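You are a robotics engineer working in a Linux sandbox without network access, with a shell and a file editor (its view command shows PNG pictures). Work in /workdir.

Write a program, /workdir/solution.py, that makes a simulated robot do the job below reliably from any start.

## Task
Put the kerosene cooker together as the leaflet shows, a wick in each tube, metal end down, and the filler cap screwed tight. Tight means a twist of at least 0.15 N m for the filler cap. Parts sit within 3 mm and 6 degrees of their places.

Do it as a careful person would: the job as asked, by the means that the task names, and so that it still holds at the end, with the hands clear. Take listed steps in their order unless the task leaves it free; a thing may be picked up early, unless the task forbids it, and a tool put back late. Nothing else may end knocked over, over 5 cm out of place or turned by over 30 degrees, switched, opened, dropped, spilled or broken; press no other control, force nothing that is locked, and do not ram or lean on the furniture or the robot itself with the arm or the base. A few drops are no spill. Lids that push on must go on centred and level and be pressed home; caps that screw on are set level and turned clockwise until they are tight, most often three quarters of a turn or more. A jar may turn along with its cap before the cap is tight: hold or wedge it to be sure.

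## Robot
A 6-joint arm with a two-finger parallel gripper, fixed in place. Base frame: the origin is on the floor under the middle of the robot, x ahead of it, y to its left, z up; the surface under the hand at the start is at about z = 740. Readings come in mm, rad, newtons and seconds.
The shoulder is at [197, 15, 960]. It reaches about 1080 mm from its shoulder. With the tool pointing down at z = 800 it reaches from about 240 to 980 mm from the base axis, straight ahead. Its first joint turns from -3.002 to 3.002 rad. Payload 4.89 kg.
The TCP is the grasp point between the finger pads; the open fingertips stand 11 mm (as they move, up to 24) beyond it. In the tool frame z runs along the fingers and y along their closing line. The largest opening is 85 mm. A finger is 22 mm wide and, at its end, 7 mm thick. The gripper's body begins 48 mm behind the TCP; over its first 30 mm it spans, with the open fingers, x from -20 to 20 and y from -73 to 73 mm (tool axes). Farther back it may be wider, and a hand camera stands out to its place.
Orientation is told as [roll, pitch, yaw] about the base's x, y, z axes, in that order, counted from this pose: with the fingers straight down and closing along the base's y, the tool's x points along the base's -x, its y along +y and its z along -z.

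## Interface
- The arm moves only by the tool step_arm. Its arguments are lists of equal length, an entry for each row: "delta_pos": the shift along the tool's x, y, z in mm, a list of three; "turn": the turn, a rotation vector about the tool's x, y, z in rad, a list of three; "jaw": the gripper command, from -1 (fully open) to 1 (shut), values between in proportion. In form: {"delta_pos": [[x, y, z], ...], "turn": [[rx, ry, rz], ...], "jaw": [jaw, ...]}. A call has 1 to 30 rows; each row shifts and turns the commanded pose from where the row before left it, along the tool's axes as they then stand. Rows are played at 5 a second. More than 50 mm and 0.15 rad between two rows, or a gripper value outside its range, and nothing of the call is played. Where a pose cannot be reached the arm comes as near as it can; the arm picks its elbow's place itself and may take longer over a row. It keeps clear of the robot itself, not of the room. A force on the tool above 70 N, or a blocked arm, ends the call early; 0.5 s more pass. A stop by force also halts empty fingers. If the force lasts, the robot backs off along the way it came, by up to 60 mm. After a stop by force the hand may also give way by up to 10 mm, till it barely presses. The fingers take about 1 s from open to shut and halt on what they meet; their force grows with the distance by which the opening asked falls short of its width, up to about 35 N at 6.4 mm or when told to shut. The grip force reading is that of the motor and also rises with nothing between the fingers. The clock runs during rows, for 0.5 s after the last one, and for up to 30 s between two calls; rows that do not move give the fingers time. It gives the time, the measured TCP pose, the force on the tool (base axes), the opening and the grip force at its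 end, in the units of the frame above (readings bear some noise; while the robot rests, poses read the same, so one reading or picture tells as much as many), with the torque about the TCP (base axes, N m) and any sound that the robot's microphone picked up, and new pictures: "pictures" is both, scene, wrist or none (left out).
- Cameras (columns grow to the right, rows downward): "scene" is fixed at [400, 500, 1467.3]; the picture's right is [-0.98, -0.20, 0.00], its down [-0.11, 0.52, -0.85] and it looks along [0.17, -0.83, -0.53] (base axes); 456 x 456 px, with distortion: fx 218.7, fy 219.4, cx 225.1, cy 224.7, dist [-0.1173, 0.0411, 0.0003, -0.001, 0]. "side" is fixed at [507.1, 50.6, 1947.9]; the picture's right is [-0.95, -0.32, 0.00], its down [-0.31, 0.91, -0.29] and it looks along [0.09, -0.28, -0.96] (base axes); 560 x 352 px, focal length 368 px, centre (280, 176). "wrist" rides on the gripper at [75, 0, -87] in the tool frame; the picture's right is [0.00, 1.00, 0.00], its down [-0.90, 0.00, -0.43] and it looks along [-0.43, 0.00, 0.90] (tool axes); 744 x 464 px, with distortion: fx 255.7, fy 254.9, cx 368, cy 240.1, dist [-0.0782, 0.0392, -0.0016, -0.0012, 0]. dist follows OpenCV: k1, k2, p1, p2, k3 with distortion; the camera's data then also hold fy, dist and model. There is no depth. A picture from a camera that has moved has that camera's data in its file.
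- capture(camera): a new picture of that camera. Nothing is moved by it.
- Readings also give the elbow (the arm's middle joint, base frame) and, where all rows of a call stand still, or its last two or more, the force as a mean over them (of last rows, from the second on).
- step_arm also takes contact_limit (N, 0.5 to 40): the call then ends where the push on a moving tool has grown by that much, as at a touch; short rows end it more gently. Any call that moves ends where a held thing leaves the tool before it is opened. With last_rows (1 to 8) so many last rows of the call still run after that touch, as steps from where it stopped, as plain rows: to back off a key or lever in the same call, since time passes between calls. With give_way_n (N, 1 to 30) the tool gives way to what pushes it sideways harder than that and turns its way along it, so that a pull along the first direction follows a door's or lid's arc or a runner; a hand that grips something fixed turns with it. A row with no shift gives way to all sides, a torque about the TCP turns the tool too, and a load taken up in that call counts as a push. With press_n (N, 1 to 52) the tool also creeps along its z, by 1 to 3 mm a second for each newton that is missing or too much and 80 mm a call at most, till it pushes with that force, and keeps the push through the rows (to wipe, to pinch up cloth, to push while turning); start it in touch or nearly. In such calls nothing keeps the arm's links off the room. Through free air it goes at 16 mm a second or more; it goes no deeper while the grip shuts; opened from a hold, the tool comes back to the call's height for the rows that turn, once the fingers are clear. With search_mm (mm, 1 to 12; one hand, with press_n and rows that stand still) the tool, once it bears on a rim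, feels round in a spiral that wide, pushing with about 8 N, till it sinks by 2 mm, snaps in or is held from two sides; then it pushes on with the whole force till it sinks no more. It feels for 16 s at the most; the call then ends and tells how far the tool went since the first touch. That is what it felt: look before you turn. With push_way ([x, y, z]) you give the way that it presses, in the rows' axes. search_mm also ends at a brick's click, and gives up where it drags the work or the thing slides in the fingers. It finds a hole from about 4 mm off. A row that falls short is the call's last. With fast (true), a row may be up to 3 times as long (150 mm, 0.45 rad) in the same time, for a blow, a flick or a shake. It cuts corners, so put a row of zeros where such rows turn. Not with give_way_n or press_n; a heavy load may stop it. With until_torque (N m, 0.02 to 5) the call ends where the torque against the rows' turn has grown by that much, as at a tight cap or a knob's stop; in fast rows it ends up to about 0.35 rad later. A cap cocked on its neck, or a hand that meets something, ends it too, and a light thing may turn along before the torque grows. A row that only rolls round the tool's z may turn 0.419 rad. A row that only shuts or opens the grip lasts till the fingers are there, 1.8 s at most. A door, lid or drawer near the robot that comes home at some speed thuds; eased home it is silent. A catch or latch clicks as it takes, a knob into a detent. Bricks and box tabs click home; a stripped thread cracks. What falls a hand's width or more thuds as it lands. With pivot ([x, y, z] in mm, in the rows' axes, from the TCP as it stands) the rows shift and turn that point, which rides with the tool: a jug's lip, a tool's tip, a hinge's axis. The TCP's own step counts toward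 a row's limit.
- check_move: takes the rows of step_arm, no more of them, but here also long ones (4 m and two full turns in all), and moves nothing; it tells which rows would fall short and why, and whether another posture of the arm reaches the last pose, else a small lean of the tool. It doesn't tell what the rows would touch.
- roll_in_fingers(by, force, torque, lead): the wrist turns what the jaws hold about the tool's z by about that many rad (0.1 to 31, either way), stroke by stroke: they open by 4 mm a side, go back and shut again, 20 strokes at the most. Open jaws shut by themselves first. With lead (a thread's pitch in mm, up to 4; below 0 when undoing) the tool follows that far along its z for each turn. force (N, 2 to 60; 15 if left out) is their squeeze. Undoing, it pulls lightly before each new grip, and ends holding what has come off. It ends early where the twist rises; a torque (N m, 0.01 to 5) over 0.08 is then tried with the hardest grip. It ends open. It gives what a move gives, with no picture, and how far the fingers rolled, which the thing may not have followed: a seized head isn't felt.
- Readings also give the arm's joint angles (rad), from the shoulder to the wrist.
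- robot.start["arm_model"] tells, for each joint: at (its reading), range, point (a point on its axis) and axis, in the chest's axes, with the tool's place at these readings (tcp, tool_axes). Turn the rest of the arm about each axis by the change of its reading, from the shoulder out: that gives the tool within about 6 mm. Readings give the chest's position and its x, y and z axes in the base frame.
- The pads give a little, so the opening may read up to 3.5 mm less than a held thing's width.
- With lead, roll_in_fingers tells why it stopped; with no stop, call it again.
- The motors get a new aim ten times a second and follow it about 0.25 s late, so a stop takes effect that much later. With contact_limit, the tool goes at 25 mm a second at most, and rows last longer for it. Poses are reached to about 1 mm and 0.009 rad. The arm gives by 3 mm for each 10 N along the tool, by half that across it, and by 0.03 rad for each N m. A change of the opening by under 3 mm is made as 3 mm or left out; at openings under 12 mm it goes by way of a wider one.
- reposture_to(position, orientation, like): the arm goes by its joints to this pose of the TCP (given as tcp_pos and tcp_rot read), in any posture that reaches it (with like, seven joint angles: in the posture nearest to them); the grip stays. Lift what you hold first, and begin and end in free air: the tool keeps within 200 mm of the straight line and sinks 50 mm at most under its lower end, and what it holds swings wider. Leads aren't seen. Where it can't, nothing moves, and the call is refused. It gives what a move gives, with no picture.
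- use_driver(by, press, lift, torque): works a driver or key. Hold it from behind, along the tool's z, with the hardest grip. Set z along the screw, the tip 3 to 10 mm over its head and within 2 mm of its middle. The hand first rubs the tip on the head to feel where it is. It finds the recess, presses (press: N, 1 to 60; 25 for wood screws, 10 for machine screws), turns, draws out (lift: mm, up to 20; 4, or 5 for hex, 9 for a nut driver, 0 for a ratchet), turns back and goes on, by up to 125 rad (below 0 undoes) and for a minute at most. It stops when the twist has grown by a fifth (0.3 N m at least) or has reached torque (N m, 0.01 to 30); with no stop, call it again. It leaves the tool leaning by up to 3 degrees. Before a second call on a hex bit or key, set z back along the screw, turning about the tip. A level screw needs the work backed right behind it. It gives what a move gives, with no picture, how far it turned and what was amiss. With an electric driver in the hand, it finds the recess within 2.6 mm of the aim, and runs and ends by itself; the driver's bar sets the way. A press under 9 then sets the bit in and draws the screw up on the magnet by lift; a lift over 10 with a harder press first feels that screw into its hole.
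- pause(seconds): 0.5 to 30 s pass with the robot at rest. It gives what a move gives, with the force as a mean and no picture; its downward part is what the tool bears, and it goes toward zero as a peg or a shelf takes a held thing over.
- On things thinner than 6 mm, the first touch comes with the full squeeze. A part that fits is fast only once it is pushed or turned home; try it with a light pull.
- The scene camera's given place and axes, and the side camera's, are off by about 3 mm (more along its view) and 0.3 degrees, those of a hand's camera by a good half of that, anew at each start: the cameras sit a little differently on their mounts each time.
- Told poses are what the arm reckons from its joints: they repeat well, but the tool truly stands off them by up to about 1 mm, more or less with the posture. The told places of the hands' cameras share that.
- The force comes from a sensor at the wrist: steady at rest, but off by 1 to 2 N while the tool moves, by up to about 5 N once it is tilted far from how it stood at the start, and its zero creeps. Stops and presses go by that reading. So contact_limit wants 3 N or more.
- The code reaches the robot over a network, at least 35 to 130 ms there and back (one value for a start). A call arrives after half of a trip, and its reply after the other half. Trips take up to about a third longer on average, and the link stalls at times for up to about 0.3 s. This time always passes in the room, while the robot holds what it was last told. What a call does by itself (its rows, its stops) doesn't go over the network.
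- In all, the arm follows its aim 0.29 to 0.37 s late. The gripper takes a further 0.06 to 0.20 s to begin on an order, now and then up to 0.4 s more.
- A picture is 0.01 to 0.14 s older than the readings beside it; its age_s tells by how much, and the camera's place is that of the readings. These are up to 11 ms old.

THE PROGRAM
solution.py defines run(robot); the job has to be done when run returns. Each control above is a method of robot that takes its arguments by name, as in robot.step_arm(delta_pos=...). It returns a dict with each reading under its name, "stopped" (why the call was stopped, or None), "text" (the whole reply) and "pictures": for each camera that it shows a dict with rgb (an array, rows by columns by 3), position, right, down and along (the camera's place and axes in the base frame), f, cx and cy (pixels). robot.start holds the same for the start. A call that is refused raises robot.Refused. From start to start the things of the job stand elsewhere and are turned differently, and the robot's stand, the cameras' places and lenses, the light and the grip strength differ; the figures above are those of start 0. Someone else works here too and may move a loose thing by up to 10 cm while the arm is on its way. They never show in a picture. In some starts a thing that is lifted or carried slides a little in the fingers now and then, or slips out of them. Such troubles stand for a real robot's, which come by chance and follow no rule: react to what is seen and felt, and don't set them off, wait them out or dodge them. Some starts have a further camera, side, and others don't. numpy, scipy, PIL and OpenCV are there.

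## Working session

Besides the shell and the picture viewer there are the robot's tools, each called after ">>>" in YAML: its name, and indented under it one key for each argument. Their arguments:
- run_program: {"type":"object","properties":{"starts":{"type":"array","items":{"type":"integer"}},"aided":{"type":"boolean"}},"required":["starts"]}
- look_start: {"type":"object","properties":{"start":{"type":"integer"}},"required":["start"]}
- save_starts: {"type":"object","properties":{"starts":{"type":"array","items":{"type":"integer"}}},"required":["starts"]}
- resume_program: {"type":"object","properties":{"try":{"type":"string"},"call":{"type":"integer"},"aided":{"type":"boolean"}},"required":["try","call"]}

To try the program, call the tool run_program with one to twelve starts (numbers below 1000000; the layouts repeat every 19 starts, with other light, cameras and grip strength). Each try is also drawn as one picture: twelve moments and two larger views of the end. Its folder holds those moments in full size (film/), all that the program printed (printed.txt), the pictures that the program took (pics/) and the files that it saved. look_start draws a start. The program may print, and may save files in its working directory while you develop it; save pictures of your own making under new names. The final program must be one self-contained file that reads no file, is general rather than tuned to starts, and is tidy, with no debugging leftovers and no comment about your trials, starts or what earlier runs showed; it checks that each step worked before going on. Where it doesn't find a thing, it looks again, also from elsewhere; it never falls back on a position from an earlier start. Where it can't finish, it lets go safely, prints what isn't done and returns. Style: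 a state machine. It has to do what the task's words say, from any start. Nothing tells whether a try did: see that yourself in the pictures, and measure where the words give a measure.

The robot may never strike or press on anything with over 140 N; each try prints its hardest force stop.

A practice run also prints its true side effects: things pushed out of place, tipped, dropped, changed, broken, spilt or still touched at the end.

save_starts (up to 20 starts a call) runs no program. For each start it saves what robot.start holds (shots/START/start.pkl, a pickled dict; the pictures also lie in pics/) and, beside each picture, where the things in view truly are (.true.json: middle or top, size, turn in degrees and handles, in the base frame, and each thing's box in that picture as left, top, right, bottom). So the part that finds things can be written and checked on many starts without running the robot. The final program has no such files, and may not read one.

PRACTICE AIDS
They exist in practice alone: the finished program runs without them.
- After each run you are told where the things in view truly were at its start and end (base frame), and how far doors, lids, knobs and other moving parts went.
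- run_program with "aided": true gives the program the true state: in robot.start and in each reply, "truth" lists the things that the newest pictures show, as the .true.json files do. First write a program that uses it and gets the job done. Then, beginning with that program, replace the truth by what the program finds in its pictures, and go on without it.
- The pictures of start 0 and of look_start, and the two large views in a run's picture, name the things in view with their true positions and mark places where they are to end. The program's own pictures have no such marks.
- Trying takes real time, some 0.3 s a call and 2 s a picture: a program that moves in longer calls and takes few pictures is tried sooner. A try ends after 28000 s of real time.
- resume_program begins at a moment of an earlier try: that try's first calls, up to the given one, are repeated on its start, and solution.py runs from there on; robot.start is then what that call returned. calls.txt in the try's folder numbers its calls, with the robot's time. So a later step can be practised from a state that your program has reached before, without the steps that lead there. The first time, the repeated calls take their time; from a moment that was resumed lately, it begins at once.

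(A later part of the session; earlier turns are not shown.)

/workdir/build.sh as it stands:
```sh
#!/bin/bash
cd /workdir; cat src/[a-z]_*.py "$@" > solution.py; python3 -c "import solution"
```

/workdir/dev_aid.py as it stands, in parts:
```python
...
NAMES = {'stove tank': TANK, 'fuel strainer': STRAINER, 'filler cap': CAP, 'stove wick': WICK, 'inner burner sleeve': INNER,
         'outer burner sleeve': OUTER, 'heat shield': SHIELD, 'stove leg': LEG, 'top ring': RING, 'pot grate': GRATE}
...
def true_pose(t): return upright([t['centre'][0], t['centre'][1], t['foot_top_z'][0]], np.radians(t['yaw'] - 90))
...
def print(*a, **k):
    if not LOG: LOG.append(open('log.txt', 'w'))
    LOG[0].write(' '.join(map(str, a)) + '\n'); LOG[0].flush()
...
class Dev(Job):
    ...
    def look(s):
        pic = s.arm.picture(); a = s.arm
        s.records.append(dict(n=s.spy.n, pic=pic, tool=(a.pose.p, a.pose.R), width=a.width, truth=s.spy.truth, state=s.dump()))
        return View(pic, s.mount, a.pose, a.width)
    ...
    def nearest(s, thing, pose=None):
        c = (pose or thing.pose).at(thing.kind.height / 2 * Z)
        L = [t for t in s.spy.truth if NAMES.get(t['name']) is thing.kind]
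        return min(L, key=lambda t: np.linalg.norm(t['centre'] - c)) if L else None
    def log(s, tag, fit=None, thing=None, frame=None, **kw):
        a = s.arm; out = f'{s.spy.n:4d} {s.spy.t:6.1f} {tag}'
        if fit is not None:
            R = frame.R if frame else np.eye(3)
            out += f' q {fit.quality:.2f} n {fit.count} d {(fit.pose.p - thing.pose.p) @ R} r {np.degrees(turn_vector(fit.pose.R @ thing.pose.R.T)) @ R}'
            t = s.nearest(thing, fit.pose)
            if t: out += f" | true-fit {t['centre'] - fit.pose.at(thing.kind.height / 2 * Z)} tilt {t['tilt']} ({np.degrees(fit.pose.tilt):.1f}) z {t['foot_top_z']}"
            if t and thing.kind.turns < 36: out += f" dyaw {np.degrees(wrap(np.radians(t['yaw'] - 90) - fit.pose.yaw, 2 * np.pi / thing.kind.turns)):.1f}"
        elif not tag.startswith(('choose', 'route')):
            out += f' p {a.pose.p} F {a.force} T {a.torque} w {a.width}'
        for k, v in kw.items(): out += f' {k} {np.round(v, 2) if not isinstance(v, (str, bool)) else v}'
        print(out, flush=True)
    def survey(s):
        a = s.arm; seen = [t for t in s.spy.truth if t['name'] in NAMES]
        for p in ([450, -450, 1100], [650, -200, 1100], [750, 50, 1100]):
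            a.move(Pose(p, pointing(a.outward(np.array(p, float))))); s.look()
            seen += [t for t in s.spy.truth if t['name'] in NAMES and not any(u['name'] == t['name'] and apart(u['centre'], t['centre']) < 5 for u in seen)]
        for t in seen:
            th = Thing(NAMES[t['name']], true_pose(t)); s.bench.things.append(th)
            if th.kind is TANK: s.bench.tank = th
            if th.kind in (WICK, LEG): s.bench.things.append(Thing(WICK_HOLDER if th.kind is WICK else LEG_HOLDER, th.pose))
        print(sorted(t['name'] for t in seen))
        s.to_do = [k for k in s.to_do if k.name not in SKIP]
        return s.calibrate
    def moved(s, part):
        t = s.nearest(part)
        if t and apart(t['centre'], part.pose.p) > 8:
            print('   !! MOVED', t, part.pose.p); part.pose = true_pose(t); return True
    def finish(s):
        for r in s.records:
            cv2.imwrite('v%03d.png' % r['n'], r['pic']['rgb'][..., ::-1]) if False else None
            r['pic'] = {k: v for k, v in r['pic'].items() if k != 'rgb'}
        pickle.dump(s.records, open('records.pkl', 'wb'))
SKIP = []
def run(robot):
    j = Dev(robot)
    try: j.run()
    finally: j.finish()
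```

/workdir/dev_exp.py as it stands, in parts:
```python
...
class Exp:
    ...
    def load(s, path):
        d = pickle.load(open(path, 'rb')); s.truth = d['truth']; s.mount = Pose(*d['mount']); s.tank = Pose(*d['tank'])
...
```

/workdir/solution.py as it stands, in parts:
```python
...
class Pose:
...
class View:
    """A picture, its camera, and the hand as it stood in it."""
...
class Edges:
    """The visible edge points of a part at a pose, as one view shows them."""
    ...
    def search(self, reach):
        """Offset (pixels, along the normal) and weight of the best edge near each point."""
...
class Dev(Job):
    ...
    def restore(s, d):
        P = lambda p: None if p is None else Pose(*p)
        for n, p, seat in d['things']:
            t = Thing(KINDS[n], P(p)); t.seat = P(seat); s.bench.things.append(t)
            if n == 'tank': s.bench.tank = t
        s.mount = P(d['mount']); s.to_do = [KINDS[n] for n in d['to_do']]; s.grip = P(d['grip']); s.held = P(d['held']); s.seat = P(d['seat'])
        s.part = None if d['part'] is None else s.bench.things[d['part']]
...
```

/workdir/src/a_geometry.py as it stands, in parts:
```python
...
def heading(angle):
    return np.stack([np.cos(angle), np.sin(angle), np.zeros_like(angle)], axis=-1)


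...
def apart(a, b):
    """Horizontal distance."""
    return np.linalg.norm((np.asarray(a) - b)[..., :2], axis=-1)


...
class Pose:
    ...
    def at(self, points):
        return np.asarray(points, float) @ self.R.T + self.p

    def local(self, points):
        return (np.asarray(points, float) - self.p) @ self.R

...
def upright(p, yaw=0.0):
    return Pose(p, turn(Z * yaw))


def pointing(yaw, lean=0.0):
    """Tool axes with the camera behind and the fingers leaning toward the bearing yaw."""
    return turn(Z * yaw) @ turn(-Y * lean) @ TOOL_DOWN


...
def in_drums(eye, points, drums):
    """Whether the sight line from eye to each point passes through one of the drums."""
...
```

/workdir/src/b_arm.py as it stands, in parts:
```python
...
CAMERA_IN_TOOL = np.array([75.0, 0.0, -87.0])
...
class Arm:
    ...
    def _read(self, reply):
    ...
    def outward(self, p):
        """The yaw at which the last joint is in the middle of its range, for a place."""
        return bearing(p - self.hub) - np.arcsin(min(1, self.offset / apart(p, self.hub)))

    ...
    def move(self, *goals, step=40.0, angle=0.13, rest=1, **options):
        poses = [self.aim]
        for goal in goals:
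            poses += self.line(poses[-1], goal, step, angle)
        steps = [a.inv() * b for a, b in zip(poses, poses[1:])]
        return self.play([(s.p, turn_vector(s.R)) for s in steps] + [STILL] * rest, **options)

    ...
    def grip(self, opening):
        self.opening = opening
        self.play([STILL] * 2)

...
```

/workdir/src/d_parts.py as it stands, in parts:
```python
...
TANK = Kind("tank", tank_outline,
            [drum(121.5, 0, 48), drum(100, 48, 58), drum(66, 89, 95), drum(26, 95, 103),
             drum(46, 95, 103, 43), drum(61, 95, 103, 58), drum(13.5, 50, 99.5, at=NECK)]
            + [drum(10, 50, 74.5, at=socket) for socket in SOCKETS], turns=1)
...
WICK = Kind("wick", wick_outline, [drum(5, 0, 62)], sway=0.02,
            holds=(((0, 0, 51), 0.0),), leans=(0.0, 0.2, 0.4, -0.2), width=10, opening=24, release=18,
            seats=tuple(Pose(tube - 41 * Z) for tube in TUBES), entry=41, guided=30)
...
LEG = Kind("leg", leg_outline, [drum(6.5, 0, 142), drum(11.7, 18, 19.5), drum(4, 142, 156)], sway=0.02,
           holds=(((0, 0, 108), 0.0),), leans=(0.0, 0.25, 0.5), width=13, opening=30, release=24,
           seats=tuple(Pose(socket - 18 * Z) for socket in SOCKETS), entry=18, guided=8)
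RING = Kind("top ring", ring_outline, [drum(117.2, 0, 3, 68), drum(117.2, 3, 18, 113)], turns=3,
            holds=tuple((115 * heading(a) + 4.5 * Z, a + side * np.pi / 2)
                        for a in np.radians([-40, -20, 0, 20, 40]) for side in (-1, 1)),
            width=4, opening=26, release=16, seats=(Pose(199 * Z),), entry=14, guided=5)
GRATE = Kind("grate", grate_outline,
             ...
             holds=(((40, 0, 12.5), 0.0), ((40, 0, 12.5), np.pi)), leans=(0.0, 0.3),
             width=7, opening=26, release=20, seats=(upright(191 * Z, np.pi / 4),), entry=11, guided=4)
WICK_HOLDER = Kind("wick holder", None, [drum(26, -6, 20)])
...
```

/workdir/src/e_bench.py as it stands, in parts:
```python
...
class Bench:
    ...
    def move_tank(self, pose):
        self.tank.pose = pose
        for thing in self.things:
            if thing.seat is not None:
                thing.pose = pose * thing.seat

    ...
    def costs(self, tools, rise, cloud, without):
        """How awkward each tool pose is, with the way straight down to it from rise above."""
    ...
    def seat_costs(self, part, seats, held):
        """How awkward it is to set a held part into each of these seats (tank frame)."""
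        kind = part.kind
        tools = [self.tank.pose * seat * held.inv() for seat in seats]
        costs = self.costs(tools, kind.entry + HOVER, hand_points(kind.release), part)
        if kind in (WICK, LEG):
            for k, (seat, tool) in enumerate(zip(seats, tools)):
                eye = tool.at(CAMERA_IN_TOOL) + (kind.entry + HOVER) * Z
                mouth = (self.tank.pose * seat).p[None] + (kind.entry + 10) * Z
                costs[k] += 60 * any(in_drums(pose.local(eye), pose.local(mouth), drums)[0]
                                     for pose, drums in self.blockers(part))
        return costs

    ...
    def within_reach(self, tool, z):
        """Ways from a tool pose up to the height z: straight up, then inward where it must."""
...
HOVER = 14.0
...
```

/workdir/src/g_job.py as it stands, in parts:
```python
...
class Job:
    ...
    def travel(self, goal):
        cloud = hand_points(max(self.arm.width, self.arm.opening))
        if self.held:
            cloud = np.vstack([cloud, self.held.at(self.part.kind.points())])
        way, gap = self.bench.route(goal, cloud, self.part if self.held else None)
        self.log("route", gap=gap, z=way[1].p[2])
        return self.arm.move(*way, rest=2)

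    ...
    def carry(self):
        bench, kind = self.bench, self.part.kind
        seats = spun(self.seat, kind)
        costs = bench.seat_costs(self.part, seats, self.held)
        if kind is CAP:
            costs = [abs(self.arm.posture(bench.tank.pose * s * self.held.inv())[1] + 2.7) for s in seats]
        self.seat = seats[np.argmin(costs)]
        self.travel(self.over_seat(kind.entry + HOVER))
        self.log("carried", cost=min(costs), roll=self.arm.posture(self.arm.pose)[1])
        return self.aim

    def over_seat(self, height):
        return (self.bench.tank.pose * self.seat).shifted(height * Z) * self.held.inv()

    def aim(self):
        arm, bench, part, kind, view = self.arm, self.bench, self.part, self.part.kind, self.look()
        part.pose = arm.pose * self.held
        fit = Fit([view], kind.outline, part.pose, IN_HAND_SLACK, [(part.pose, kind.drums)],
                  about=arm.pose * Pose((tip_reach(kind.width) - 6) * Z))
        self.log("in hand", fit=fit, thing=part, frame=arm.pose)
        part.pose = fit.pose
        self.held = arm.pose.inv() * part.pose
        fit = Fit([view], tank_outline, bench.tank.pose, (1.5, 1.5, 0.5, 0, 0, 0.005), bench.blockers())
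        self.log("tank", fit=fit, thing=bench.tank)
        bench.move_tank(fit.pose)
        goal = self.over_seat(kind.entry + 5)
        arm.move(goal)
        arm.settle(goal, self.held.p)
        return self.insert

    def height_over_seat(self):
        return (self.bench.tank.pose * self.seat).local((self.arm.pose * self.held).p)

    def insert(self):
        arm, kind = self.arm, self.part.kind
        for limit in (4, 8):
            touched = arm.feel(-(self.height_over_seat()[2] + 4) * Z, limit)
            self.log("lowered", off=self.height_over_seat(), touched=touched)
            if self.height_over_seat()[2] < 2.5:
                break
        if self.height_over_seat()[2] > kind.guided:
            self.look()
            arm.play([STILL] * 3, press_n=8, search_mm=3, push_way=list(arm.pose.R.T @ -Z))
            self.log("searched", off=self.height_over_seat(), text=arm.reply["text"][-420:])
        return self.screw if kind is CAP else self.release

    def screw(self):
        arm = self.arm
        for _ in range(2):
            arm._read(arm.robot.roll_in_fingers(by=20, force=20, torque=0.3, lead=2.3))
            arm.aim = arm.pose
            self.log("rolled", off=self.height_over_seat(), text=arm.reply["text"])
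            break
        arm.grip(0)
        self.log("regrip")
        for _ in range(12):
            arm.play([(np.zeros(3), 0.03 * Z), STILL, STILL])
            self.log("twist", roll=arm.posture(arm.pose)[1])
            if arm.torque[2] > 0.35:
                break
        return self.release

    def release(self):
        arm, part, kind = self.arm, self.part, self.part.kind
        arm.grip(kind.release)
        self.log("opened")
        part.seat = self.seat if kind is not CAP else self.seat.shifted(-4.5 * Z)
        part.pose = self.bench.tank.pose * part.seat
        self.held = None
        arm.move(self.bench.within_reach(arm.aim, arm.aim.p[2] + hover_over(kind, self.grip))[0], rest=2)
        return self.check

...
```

```bash
cd /workdir; grep -v "route\|opened\|choose\|^joint\|^chest\|^elbow\|^tcp\| down \|carried" runs/010_start8/log.txt | sed 's/| true-fit/|/; s/touched//' | cut -c1-170 | awk 'NR>8' | grep -v "tank q 0.[6-9]"
```

```text
  30   52.5 check q 0.44 n 47 d [-0.06 -0.5   0.35] r [ 0.03 -0.13  0.  ] | [-1.19  0.2  -0.82] tilt 0 (0.1) z [814.0, 843.0]
  32   56.5 locate q 0.68 n 43 d [ 0.5  -0.4  -0.13] r [ 0. -0.  0.]
  35   61.6 shut p [ 625.6 -177.3  767.6] F [-1.3  0.   0.1] T [-0.02 -0.18 -0.01] w 34.4
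  38   69.5 in hand q 0.21 n 18 d [ 1.64 -0.    0.81] r [-0.01  0.15 -0.  ] | [-0.65 -0.18  1.74] tilt 0 (0.1) z [856.0, 874.0]
  40   72.3 lowered p [ 890.5 -139.4  862.6] F [-0.3  0.7  0.2] T [-0.06  0.    0.01] w 34.4 off [ 0.5  -0.33 -1.2 ]  True
   !! call 41 roll_in_fingers the twist at the wrist rose to the torque asked for
  41  124.7 rolled p [ 891.5 -140.5  859.4] F [-0.1  0.   0.1] T [-0.01 -0.02  0.  ] w 51.6 off [ 2.26  0.9  -4.37] text time_s: 124.7
ft_force: [-0.1, 0.0, 0.1]
mean force: [-0.21, 0.11, 0.13]
torque: [-0.01, -0.02, 0.0]
grip_width: 51.6
grasp_force: 0.1
fingers rolled: 12.531
strokes: 6
stopped: the twist at the wrist rose to the torque asked for
  42  126.3 regrip p [ 891.5 -140.5  859.6] F [0.2 0.4 0.4] T [-0.4  -0.05  0.1 ] w 34.8
  43  127.6 twist p [ 891.5 -140.5  859.5] F [-0.2 -0.2  0.4] T [ 0.28 -0.12  0.33] w 34.8 roll -0.29
  44  128.8 twist p [ 891.5 -140.5  859.5] F [-0.9 -0.6  0.2] T [ 0.08 -0.09  0.31] w 34.8 roll -0.26
  45  130.1 twist p [ 891.6 -140.6  859.4] F [0.2 0.3 0.4] T [ 0.17 -0.12  0.37] w 34.8 roll -0.22
  48  132.6 check q 0.39 n 43 d [ 0.42 -0.08 -0.76] r [-0.14 -0.04  0.  ]
  50  137.4 locate q 0.70 n 54 d [ 1.06  0.19 -0.05] r [ 0.31 -0.34 -0.  ] | [-0.88 -0.02  0.05] tilt 0 (0.5) z [746.0, 808.0]
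  55  144.4 shut p [697.6 -63.7 821.2] F [-0.4  0.1  0. ] T [-0.03 -0.07  0.  ] w 10.0
  57  149.5 in hand q 0.66 n 22 d [ 0.08  0.47 -0.74] r [-0.37  1.01 -0.  ] | [-1.11  0.02 -0.89] tilt 1 (1.0) z [850.0, 913.0]
  62  155.3 lowered p [ 869.1 -243.6  908.6] F [-0.2 -0.1 -0.3] T [ 0.1  -0.05  0.  ] w 10.0 off [-0.19 -0.84 39.43]  True
  63  158.4 lowered p [ 869.2 -243.1  870.1] F [1.  1.1 0.9] T [-0.03 -0.02  0.  ] w 10.0 off [-0.3  -0.36  0.93]  True
  66  161.0 check q 0.94 n 32 d [ 0.06 -0.14  0.41] r [ 0.03 -0.01 -0.  ] | [-0.81  0.25 -0.08] tilt 0 (0.0) z [795.0, 857.0]
  68  166.2 locate q 0.64 n 57 d [ 1.68  0.2  -0.05] r [ 0.25 -0.08  0.  ] | [-1.63 -0.07  0.05] tilt 0 (0.3) z [746.0, 808.0]
  72  172.3 shut p [719.9 -37.9 820.8] F [0.5 0.3 0.6] T [-0.06  0.05  0.  ] w 10.0
  74  178.4 in hand q 0.72 n 21 d [-0.14  2.57 -0.21] r [-1.97 -0.01  0.02] | [-1.04  1.06 -0.04] tilt 1 (2.3) z [850.0, 912.0]
  76  183.0 lowered p [ 872.8 -206.8  869.8] F [0.  0.1 0.4] T [-0.04 -0.06 -0.01] w 9.6 off [-0.15  0.5   0.48]  True
  79  185.5 check q 0.96 n 25 d [-0.44 -0.01  0.04] r [ 0.15 -0.   -0.  ] | [-0.63  1.18  0.31] tilt 0 (0.1) z [795.0, 857.0]
  81  192.1 locate q 0.59 n 57 d [ 0.33 -0.37 -0.03] r [0.59 0.59 0.  ] | [-0.65  0.69  0.03] tilt 0 (0.8) z [746.0, 808.0]
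  84  197.2 shut p [741.3 -12.7 821.1] F [-0.1 -0.1  0.9] T [ 0.02 -0.02 -0.01] w 10.0
  86  201.2 in hand q 0.80 n 20 d [-1.38 -0.48 -0.17] r [ 0.34 -0.78  0.01] | [-1.02 -0.09 -0.02] tilt 1 (1.0) z [849.0, 911.0]
  89  206.9 lowered p [ 838.6 -259.8  869.9] F [-0.2  0.6  0.6] T [-0.06 -0.09  0.01] w 9.6 off [0.88 0.2  0.1 ]  True
  92  209.5 check q 1.00 n 32 d [ 0.19 -0.01 -0.09] r [-0.07 -0.35 -0.  ] | [-1.76  0.88  0.28] tilt 0 (0.4) z [795.0, 857.0]
  94  214.4 locate q 0.67 n 57 d [ 1.05 -0.49 -0.05] r [ 0.19 -0.56 -0.  ] | [-0.75  0.6   0.05] tilt 0 (0.6) z [746.0, 808.0]
  98  220.5 shut p [762.1  14.3 820.3] F [-0.3 -0.2 -0.6] T [ 0.03 -0.04  0.  ] w 10.0
 100  225.2 in hand q 0.79 n 27 d [-0.22  0.48 -0.97] r [-0.52  0.94  0.01] | [-0.97  0.18 -0.4 ] tilt 1 (1.2) z [850.0, 912.0]
 103  230.9 lowered p [ 840.  -187.4  869.2] F [0.  0.1 0.2] T [ 0.01 -0.04  0.  ] w 10.0 off [-0.27  0.09  1.18]  True
 106  233.6 check q 1.00 n 25 d [ 0.3  -0.06 -0.22] r [-0.2   0.17  0.  ] | [-0.9   0.94  0.58] tilt 0 (0.3) z [795.0, 857.0]
 108  238.7 locate q 0.72 n 50 d [ 1.34 -0.6  -0.05] r [-0.15 -0.29 -0.  ] | [-1.18  0.52  0.06] tilt 0 (0.3) z [746.0, 808.0]
 111  243.8 shut p [783.9  40.2 819.9] F [-0.5  0.6  0.5] T [-0.03 -0.01  0.  ] w 10.0
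 113  248.6 in hand q 0.55 n 17 d [ 0.49  0.26 -0.56] r [-0.2   1.14 -0.01] | [-0.01  0.21 -0.7 ] tilt 1 (1.1) z [849.0, 911.0]
 116  254.1 lowered p [ 806.3 -239.7  868.8] F [ 0.3 -0.4  0.3] T [ 0.04 -0.05  0.  ] w 9.6 off [-0.59 -0.56  0.66]  True
 119  256.7 check q 0.96 n 32 d [ 0.26 -0.18  0.18] r [ 0.15  0.08 -0.  ] | [-0.55  0.09  0.05] tilt 0 (0.2) z [795.0, 857.0]
 121  261.6 locate q 0.51 n 54 d [1.08 0.31 0.  ] r [0.36 0.12 0.  ] | [-1.15 -0.11 -0.  ] tilt 0 (0.4) z [746.0, 808.0]
 125  267.7 shut p [806.2  67.1 821. ] F [-0.5 -0.4  0.4] T [ 0.04 -0.07  0.  ] w 10.0
 127  272.2 in hand q 0.82 n 21 d [ 1.38 -1.65  0.39] r [ 1.12  0.35 -0.06] | [-0.36 -0.25 -0.01] tilt 1 (1.4) z [850.0, 912.0]
 132  280.1 lowered p [ 809.6 -203.6  870. ] F [ 0.7 -0.1  0.3] T [ 0.02  0.08 -0.01] w 10.0 off [ 0.17 -0.28 -0.24]  True
 135  282.7 check q 0.81 n 32 d [ 0.26  0.05 -0.24] r [-0.16  0.06  0.  ] | [-0.71  0.64  0.41] tilt 0 (0.2) z [795.0, 857.0]
 137  287.9 locate q 0.33 n 121 d [-0.91  0.92 -0.24] r [ 0.  0. -0.] | [ 0.91 -0.92  0.24] tilt 0 (0.0) z [740.0, 824.0]
 143  296.9 shut p [ 613.2 -303.3  816.3] F [-0.4 -0.1  0. ] T [ 0.04 -0.04  0.01] w 56.0
 145  301.1 in hand q 0.83 n 43 d [-1.05  0.01  1.26] r [ 0.2  -0.62 -0.01] | [ 0.15 -0.69  1.91] tilt 0 (0.5) z [870.0, 955.0]
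 147  304.7 lowered p [ 839.3 -224.3  911.7] F [-0.2  0.8  0.7] T [-0.01  0.01  0.01] w 56.0 off [-0.6  -0.28 -0.73]  True
 150  307.4 check q 0.80 n 73 d [ 0.07 -0.28 -1.79] r [ 0.08 -0.05 -0.  ] | [-1.21  0.1   2.17] tilt 0 (0.1) z [835.0, 919.0]
 152  311.9 locate q 0.78 n 176 d [ 0.66 -0.34 -0.14] r [ 0.  0. -0.] | [-0.66  0.34  0.14] tilt 0 (0.0) z [740.0, 820.0]
 155  317.4 shut p [ 549.3 -320.1  825.7] F [-0.4  0.3  0.7] T [-0.06 -0.03 -0.02] w 4.0
 157  322.3 in hand q 0.79 n 91 d [-1.42  1.11  0.09] r [-0.41  0.17 -0.42] | [-0.81  0.9   0.43] tilt 0 (0.4) z [932.0, 1013.0]
 160  330.1 lowered p [ 857.1 -180.5  920.7] F [ 0.3 -0.2  0.1] T [ 0.16 -0.03  0.01] w 4.0 off [ 0.45 -0.85  0.79]  True
 163  333.2 check q 0.55 n 137 d [-0.1  -0.79  0.27] r [-3.18 -0.16  0.  ] | [-0.98 -1.44  0.38] tilt 0 (3.2) z [835.0, 915.0]
 165  339.1 locate q 0.78 n 177 d [ 1.68 -0.97  0.24] r [0. 0. 0.] | [-1.68  0.97 -0.24] tilt 0 (0.0) z [740.0, 830.0]
 169  345.5 shut p [ 351.9 -478.2  840. ] F [-0.1 -0.2  0.6] T [ 0.01  0.07 -0.02] w 3.6
 171  351.2 in hand q 0.94 n 67 d [-0.32 -2.09  1.06] r [0.99 0.15 0.18] | [-1.44  0.54  0.6 ] tilt 1 (0.9) z [929.0, 1021.0]
 176  361.2 lowered p [ 805.9 -278.   934.8] F [0.5 0.  0.3] T [0.05 0.04 0.02] w 3.6 off [ 0.07 -1.46  0.39]  True
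 179  363.5 check q 0.85 n 159 d [-2.2   0.33 -0.24] r [ 0.78  1.18 -0.  ] | [0.31 0.12 0.55] tilt 0 (1.4) z [835.0, 925.0]
 181  368.4 locate q 0.90 n 94 d [-0.04 -0.48  0.01] r [-0.03  0.96 -0.  ] | [-1.26  0.44 -0.  ] tilt 0 (1.0) z [750.0, 906.0]
 184  375.3 shut p [882.9 116.9 881.6] F [-0.7 -0.5  0.2] T [ 0.15 -0.1   0.02] w 14.0
 186  380.4 in hand q 0.46 n 44 d [ 2.   -1.5  -0.45] r [ 0.49  0.63 -0.13] | [-0.54 -0.02  0.29] tilt 1 (0.8) z [828.0, 984.0]
 186  380.4 tank q 0.00 n 0 d [0. 0. 0.] r [-0. -0.  0.] | [-0.97  0.85 -0.21] tilt 0 (0.0) z [740.0, 843.0] dyaw 0.2
 188  383.8 lowered p [ 934.6 -227.9  928.6] F [-1.  -0.8  1.1] T [ 0.03 -0.08  0.02] w 14.0 off [-0.28 -0.4   0.37]  True
 191  386.7 check q 1.00 n 64 d [-0.46  0.02  2.18] r [-0.    0.34  0.  ] | [-0.9   0.67 -1.88] tilt 0 (0.3) z [797.0, 953.0]
 193  391.1 locate q 0.89 n 66 d [ 0.67 -0.91  0.04] r [-0.37  0.64 -0.  ] | [-1.54  0.41 -0.03] tilt 0 (0.7) z [750.0, 906.0]
 199  401.6 shut p [920.9 151.  882.8] F [-0.2 -0.2  0.9] T [ 0.06 -0.04 -0.01] w 14.0
 202  409.7 in hand q 0.59 n 55 d [-0.65  2.13 -0.59] r [-0.7  -0.55  0.15] | [-1.67  0.5  -0.51] tilt 1 (0.7) z [829.0, 985.0]
 202  409.7 tank q 0.47 n 134 d [ 0.27 -0.11  0.02] r [0.   0.   0.01] | [-1.24  0.95 -0.23] tilt 0 (0.0) z [740.0, 843.0] dyaw 0.2
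 206  415.1 lowered p [ 785.6 -310.2  929.7] F [ 1.6 -1.2  0.9] T [-0.05 -0.12  0.01] w 14.0 off [ 0.37 -0.05  0.77]  True
 209  417.9 check q 0.89 n 100 d [-0.05  0.55  2.74] r [-0.04  0.09  0.  ] | [-1.04 -0.03 -2.46] tilt 0 (0.1) z [797.0, 953.0]
 211  423.7 locate q 0.94 n 94 d [ 0.49 -0.2   0.09] r [-0.12  0.73 -0.  ] | [-1.49  0.03 -0.09] tilt 0 (0.7) z [750.0, 906.0]
 215  431.6 shut p [946.9 181.  881.5] F [-0.7 -0.3  0.2] T [ 0.12 -0.07  0.02] w 14.0
 217  435.9 in hand q 0.65 n 78 d [-0.66 -0.26 -0.1 ] r [ 0.21 -0.32 -0.05] | [-0.17  1.27 -0.92] tilt 1 (0.7) z [830.0, 987.0]
 222  442.6 lowered p [ 789.7 -131.2  928.8] F [-1.3 -1.3 -0.2] T [ 0.18 -0.19  0.05] w 14.0 off [ 0.68 -0.21  1.11]  True
 225  445.5 check q 0.77 n 101 d [ 0.12 -0.44  2.98] r [-2.68 -2.61  0.  ] | [ 3.18 -3.17 -2.41] tilt 0 (3.7) z [797.0, 953.0]
 227  449.6 locate q 0.57 n 184 d [ 1.56 -0.32  0.26] r [ 0.    0.   -0.23] | [-1.56  0.32 -0.26] tilt 0 (0.0) z [740.0, 758.0] dyaw 0.2
 231  456.0 shut p [967.4 -20.  769.1] F [-0.1 -0.1  0. ] T [0.02 0.03 0.09] w 4.4
 233  460.7 in hand q 0.44 n 92 d [-0.76  0.45  0.81] r [ 1.39 -0.52  0.41] | [-0.02  0.36 -3.62] tilt 2 (1.9) z [955.0, 987.0] dyaw -0.4
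 233  460.7 tank q 0.50 n 30 d [-0.96  0.76 -0.04] r [-0. -0.  0.] | [ 0.08 -0.25 -0.06] tilt 0 (0.0) z [740.0, 843.0] dyaw 0.2
 236  464.8 lowered p [ 723.1 -218.5  968.5] F [-0.4 -0.8 -0.1] T [ 0.06  0.15 -0.04] w 4.4 off [-0.28 -0.47  3.64]  True
 237  466.2 lowered p [ 723.6 -218.3  967. ] F [-0.4 -0.6  0.6] T [ 0.06  0.13 -0.02] w 4.4 off [-1.08 -0.91  3.53]  True
 240  468.9 check q 0.60 n 146 d [1.45 0.26 2.39] r [0.54 0.04 0.16] | [-0.37  0.57 -0.95] tilt 0 (0.5) z [940.0, 958.0] dyaw 0.0
 242  474.6 locate q 0.79 n 332 d [ 1.45 -1.01  0.04] r [ 0.   -0.    0.34] | [-1.45  1.01 -0.04] tilt 0 (0.0) z [740.0, 769.0] dyaw -0.3
 247  482.0 shut p [ 610.9 -667.6  777.5] F [-0.4  0.8  1.4] T [0.39 0.31 0.1 ] w 8.0
 249  488.3 in hand q 0.56 n 237 d [-0.23 -0.62  1.5 ] r [-1.16  1.26 -0.29] | [-1.6   0.21  1.95] tilt 0 (1.5) z [957.0, 987.0] dyaw 0.1
 249  488.3 tank q 0.28 n 73 d [ 1.52 -0.99  0.16] r [-0.    0.   -0.02] | [-1.44  0.74 -0.22] tilt 0 (0.0) z [740.0, 843.0] dyaw 0.2
 252  492.2 lowered p [ 878.  -213.2  976. ] F [ 0.6 -0.2 -3.1] T [ 0.07  0.01 -0.01] w 8.0 off [-0.94  0.73  5.77]  True
 253  493.4 lowered p [ 878.3 -213.   974.7] F [ 0.1  0.4 -2.6] T [ 0.03 -0.08 -0.01] w 8.0 off [-0.8   1.09  4.66]  True
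 255  510.8 searched p [ 876.3 -214.9  974.6] F [1.8 0.3 3.3] T [ 0.2   0.26 -0.08] w 8.0 off [-2.97 -0.48  4.36] text  3.3]
mean force: [0.24, -0.25, 3.33]
torque: [0.2, 0.26, -0.08]
grip_width: 8.0
grasp_force: 43.2
the tool went since the first touch: [-1.9, -1.8, 0.2]
 258  514.3 check q 0.46 n 291 d [-0.94  0.35  6.01] r [-0.23  0.2  -0.05] | [-1.55  0.33  1.27] tilt 0 (0.3) z [937.0, 966.0] dyaw 0.3
```

View /workdir/runs/010_start8/film.png

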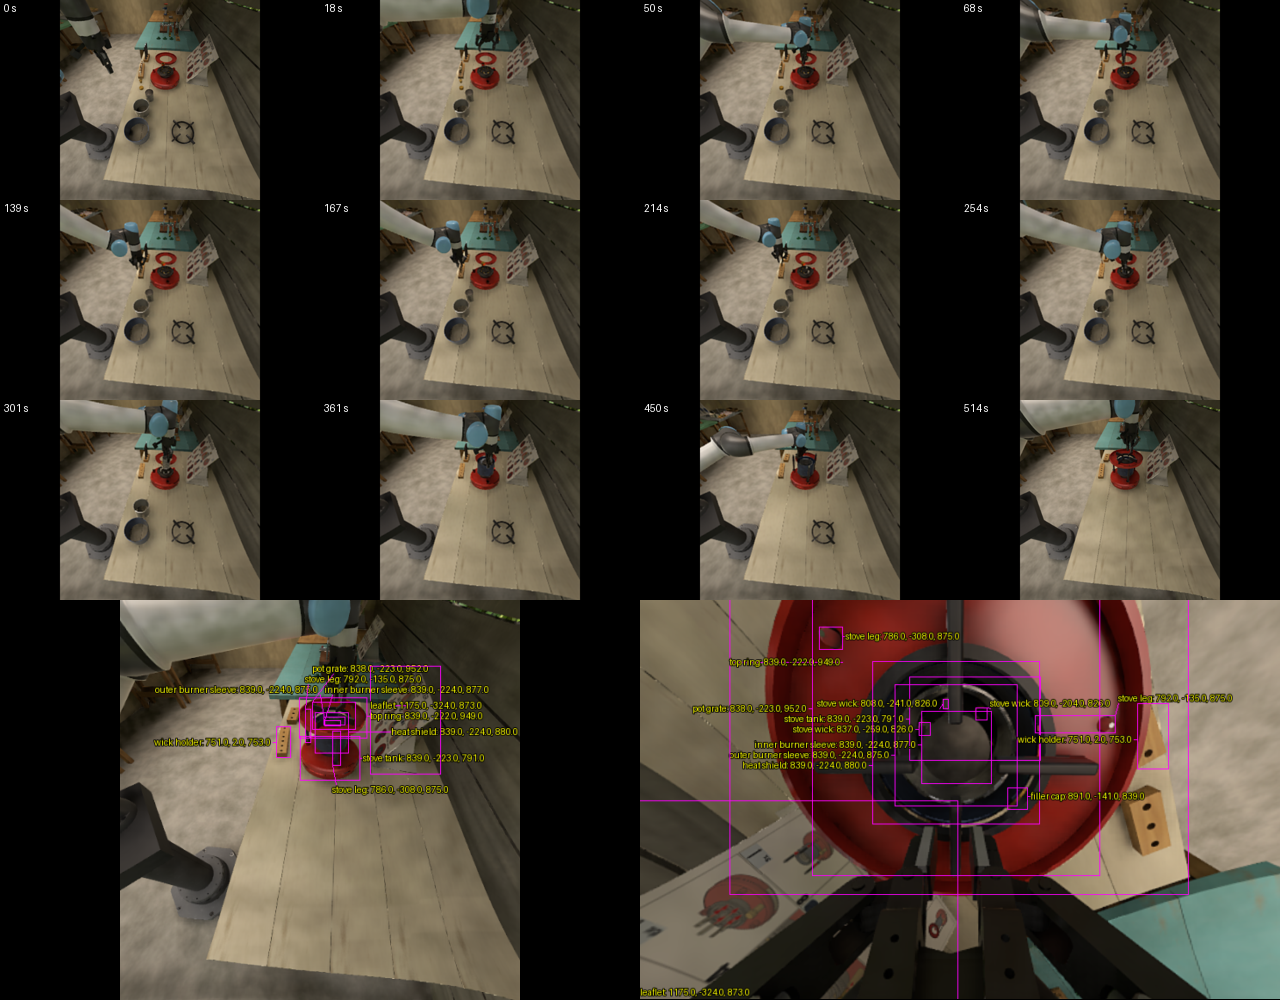

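```bash
cd /workdir && cat > rec.py <<'E'
import pickle, glob, json, cv2, numpy as np
from solution import *
import solution, builtins
solution.print = builtins.print; print = builtins.print
def records(run):
    R = pickle.load(open(f'runs/{run}/records.pkl', 'rb'))
    files = [f for f in sorted(glob.glob(f'runs/{run}/pics/*_wrist.png')) if not f.endswith('/000_wrist.png')]
    assert len(files) == len(R), (len(files), len(R))
    for r, f in zip(R, files): r['file'] = f
    return R
class Stub:
    start = pickle.load(open('/workdir/shots/0/start.pkl', 'rb'))
def job_at(r):
    j = Dev(Stub()); j.restore(r['state']); j.arm.pose = j.arm.aim = Pose(*r['tool']); j.arm.width = r['width']; j.spy.truth = r['truth']; return j
def view_of(r, mount=None):
    pic = dict(r['pic'], rgb=cv2.imread(r['file'])[..., ::-1].copy())
    return View(pic, mount or Pose(*r['state']['mount']), Pose(*r['tool']), r['width'])
def draw(view, items, scale=2, box=None, gain=1.3):
    im = (255 * (view.rgb[..., ::-1] / 255) ** (1 / gain)).astype(np.uint8); im = cv2.resize(im, None, fx=scale, fy=scale, interpolation=cv2.INTER_CUBIC)
    for outline, pose, blockers in items:
        e = Edges(view, outline, pose, blockers)
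        if len(e.uv):
            off, w = e.search(1.5)
            for uv, o, k in zip(e.uv, off, w):
                cv2.circle(im, tuple(((uv + .5) * scale).astype(int)), 1, (0, 255, 0) if k > .5 and abs(o) < .9 else (255, 0, 255), -1)
    if box: im = im[int(box[1] * scale):int(box[3] * scale), int(box[0] * scale):int(box[2] * scale)]
    return im
def sheet(ims, cols, out='/tmp/a.png'):
    h = max(i.shape[0] for i in ims); w = max(i.shape[1] for i in ims)
    ims = [cv2.copyMakeBorder(i, 0, h - i.shape[0], 0, w - i.shape[1], 0) for i in ims]
    while len(ims) % cols: ims.append(np.zeros_like(ims[0]))
    cv2.imwrite(out, np.vstack([np.hstack(ims[i:i + cols]) for i in range(0, len(ims), cols)]))
E
python3 - <<'E'
from rec import *
R=records('010_start8'); ims=[]
for r in R:
    if r['n'] in (145,157,163,171,186,225,233,240,249,258,137,181):
        im=draw(view_of(r),[],1,(60,0,684,400)); cv2.putText(im,str(r['n']),(5,16),0,.5,(0,255,255),1); ims.append(im)
sheet(ims,3)
E
```

```text
(no output)
```

View /tmp/a.png

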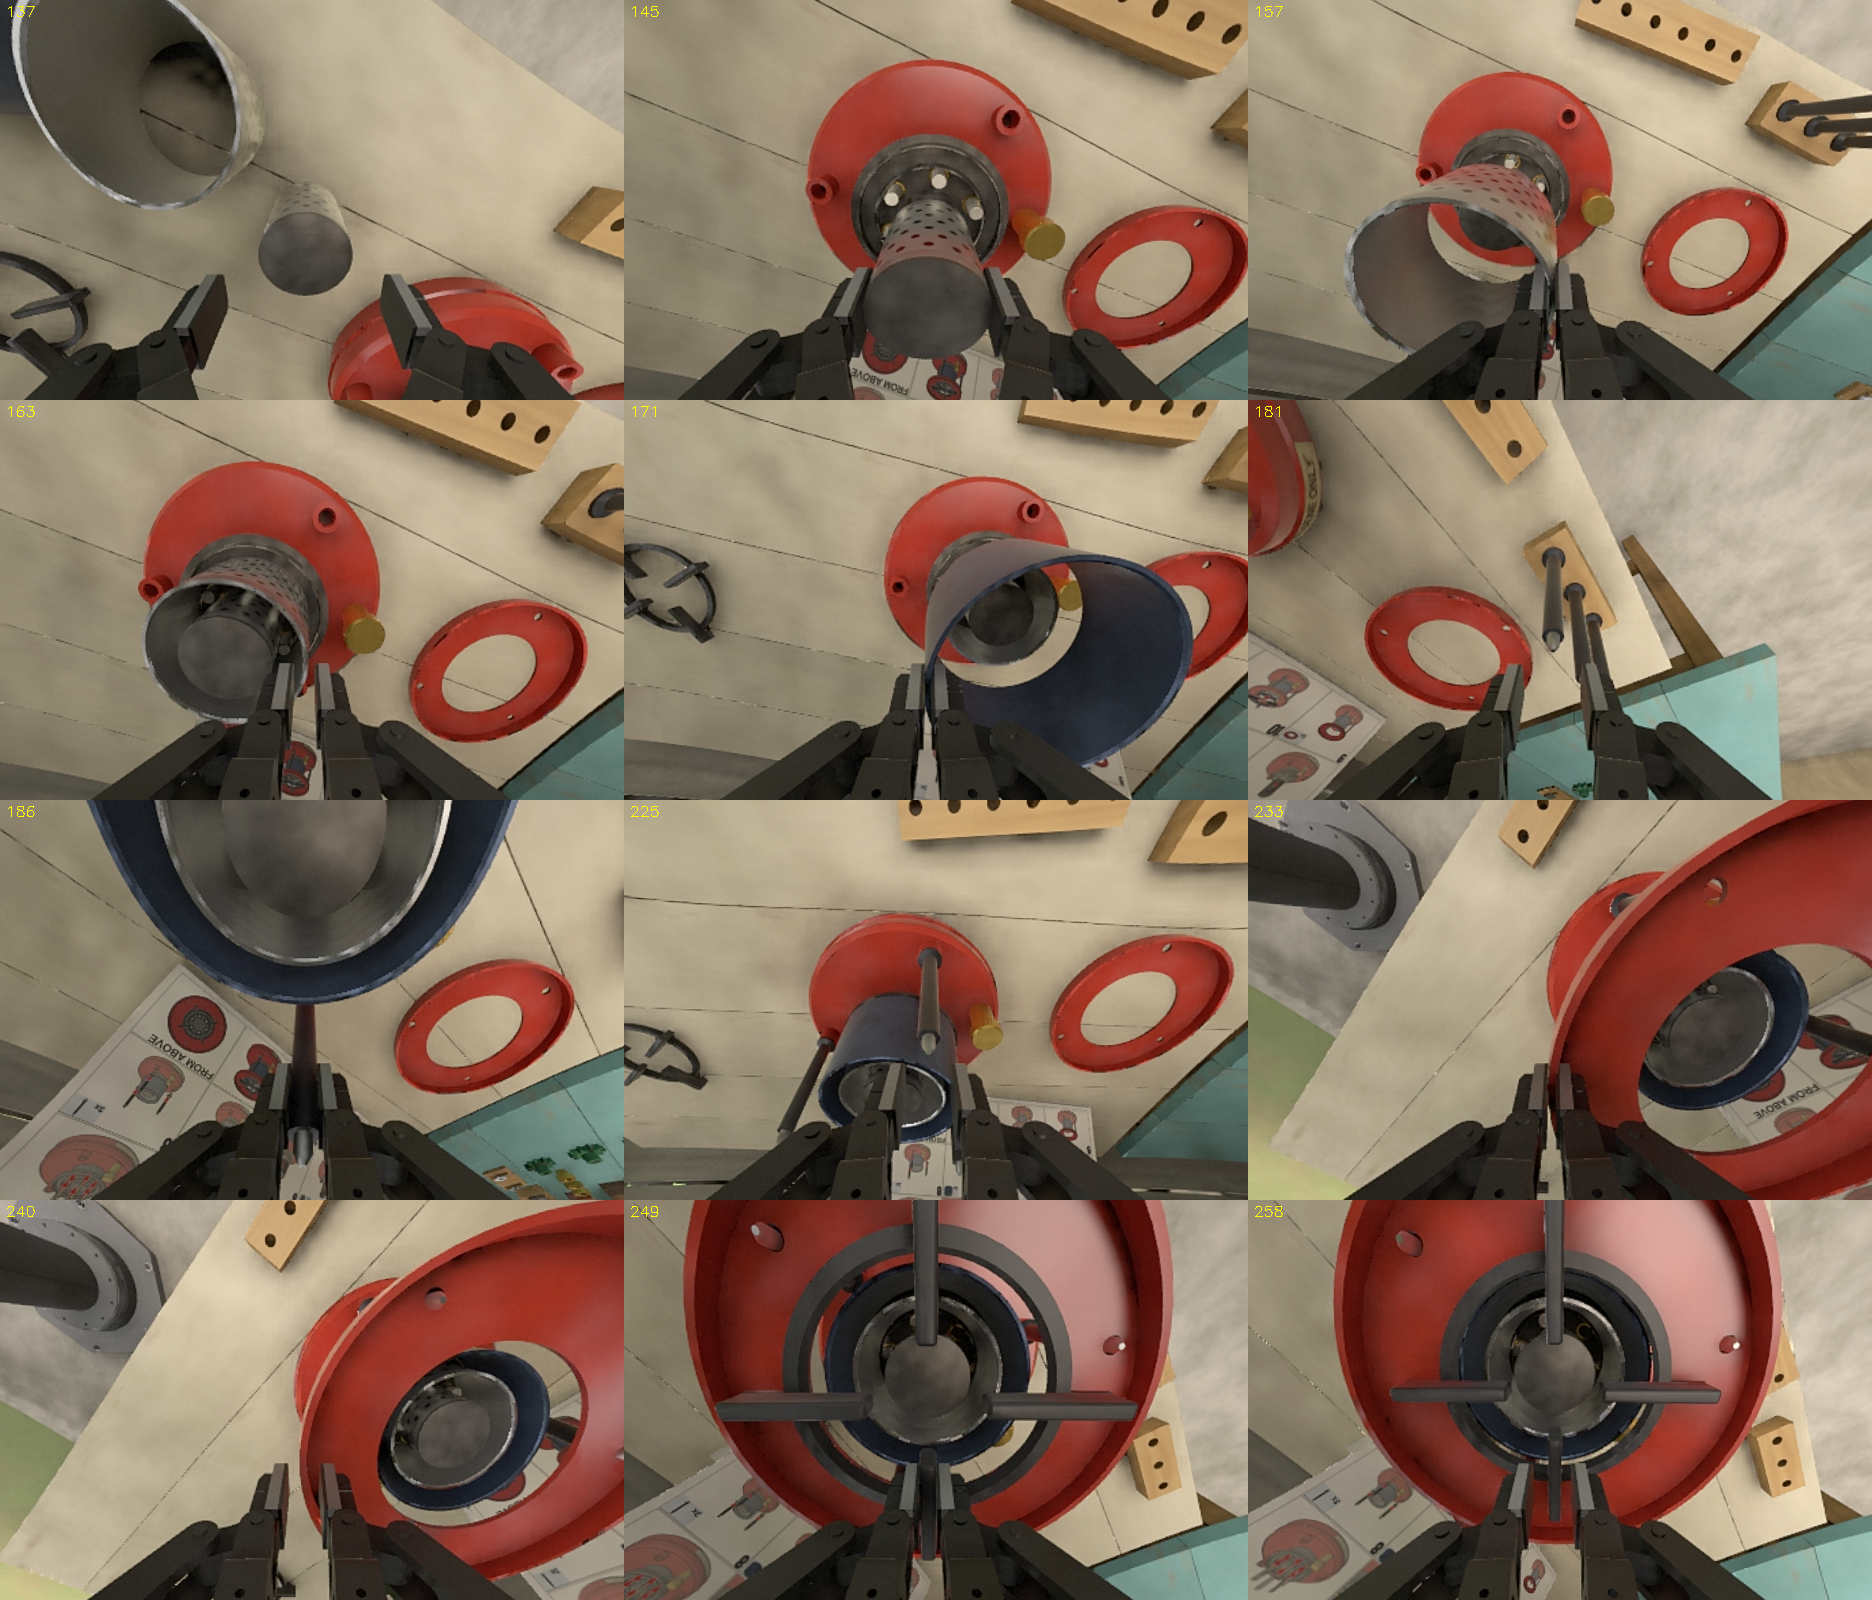

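```bash
cd /workdir && python3 - <<'E'
p='src/d_parts.py'; s=open(p).read()
s=s.replace("seats=(Pose(199 * Z),), entry=14, guided=5","seats=(Pose(200 * Z),), entry=13, guided=5")
s=s.replace("seats=(upright(191 * Z, np.pi / 4),), entry=11, guided=4","seats=(upright(197 * Z, np.pi / 4),), entry=6, guided=3")
open(p,'w').write(s)
p='src/e_bench.py'; s=open(p).read()
s=s.replace('''        if kind in (WICK, LEG):
            for k, (seat, tool) in enumerate(zip(seats, tools)):
                eye = tool.at(CAMERA_IN_TOOL) + (kind.entry + HOVER) * Z
                mouth = (self.tank.pose * seat).p[None] + (kind.entry + 10) * Z
                costs[k] += 60 * any(in_drums(pose.local(eye), pose.local(mouth), drums)[0]
                                     for pose, drums in self.blockers(part))
''','''        if kind is LEG:
            mouth = self.tank.pose.at(seats[0].p + (kind.entry + 1) * Z) + 12 * heading(np.arange(6.0))
            for k, tool in enumerate(tools):
                eye = tool.at(CAMERA_IN_TOOL) + (kind.entry + HOVER) * Z
                costs[k] += 100 * any(in_drums(pose.local(eye), pose.local(mouth), drums).any()
                                      for pose, drums in self.blockers(part))
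''')
open(p,'w').write(s)
p='src/g_job.py'; s=open(p).read()
i=s.index("    def screw"); j=s.index("    def release")
s=s[:i]+'''    def screw(self):
        arm = self.arm
        arm._read(arm.robot.roll_in_fingers(by=20, force=20, torque=0.35, lead=2.3))
        arm.aim = arm.pose
        self.log("rolled", off=self.height_over_seat(), text=str({k: v for k, v in arm.reply.items() if k in ("fingers rolled", "strokes", "stopped")}))
        return self.release

'''+s[j:]
s=s.replace('''        self.travel(self.over_seat(kind.entry + HOVER))
''','''        done = self.travel(self.over_seat(kind.entry + HOVER))
        if self.arm.width < kind.width - 2.5 or not done:
            return self.dropped
''')
s=s.replace('''        self.log("tank", fit=fit, thing=bench.tank)
''','''        self.log("tank", fit=fit, thing=bench.tank)
        if self.moved(bench.tank):
            return self.carry
''')
s=s.replace('''            self.log("lowered", off=self.height_over_seat(), touched=touched)
            if self.height_over_seat()[2] < 2.5:
''','''            self.log("lowered", off=self.height_over_seat(), touched=touched)
            if self.arm.width < kind.width - 2.5:
                return self.dropped
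            if self.height_over_seat()[2] < min(kind.guided, 4):
''')
s=s.replace('text=arm.reply["text"][-420:]','text=str(arm.stopped)')
open(p,'w').write(s)
p='dev_aid.py'; s=open(p).read()
s=s.replace('''        for p in ([450, -450, 1100], [650, -200, 1100], [750, 50, 1100]):
            a.move(Pose(p, pointing(a.outward(np.array(p, float))))); s.look()
''','''        for r, b in [(540, b) for b in (-65, -40, -15, 10)] + [(800, b) for b in (10, -10, -30, -50)]:
            p = a.hub * [1, 1, 0] + r * heading(np.radians(b)) + 1070 * Z
            a.move(Pose(p, pointing(np.radians(b))), rest=2); s.look()
''')
i=s.index("    def moved"); j=s.index("    def finish")
s=s[:i]+'''    def moved(s, part):
        t = s.nearest(part)
        if t and apart(t['centre'], part.pose.p) > 8:
            print('   !! MOVED', t['name'], t['centre'], t['yaw'], t['tilt'], 'was', part.pose.p, np.degrees(part.pose.yaw) + 90)
            s.around(part.pose.p)
            if part.kind is TANK: s.bench.move_tank(true_pose(t))
            else: part.pose = true_pose(t)
            return True
    def around(s, p):
        a = s.arm; seen = {}
        for roll, back in ((0, 0), (1.2, 0), (-1.2, 0)):
            g = Pose([*p[:2], max(a.aim.p[2], 1040)], pointing(a.outward(p) + roll)); g = s.bench.within_reach(g, g.p[2])[1]
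            s.travel(g); s.look()
            for t in s.spy.truth: seen[(t['name'], tuple(t['centre']))] = t
        return list(seen.values())
    def dropped(s):
        a = s.arm; part = s.part; at = a.pose * s.held
        s.log('DROPPED ' + part.kind.name, at=at.p, frm=part.pose.p, text=str(a.stopped)); s.held = None
        s.look(); s.spy.pause(seconds=2); a.grip(85)
        known = [t.pose.at(t.kind.height / 2 * Z) for t in s.bench.things if t.kind is part.kind and t is not part]
        L = [t for t in s.around(at.p) if NAMES.get(t['name']) is part.kind and all(np.linalg.norm(t['centre'] - k) > 8 for k in known)]
        print('   !! FELL', [(t['centre'], t['yaw'], t['tilt'], t['foot_top_z']) for t in L])
        if L and L[-1]['tilt'] < 4 and L[-1]['foot_top_z'][0] < 752: part.pose = true_pose(L[-1]); return s.choose
        s.bench.things.remove(part); s.to_do.pop(0)
        if part.kind in (LEG, RING): s.to_do = [k for k in s.to_do if k is LEG]
        return s.choose
'''+s[j:]
s=s.replace("s.log('DROPPED ' + part.kind.name","s.log('!! DROPPED ' + part.kind.name")
open(p,'w').write(s)
E
./build.sh dev_aid.py
```

```text
(no output)
```

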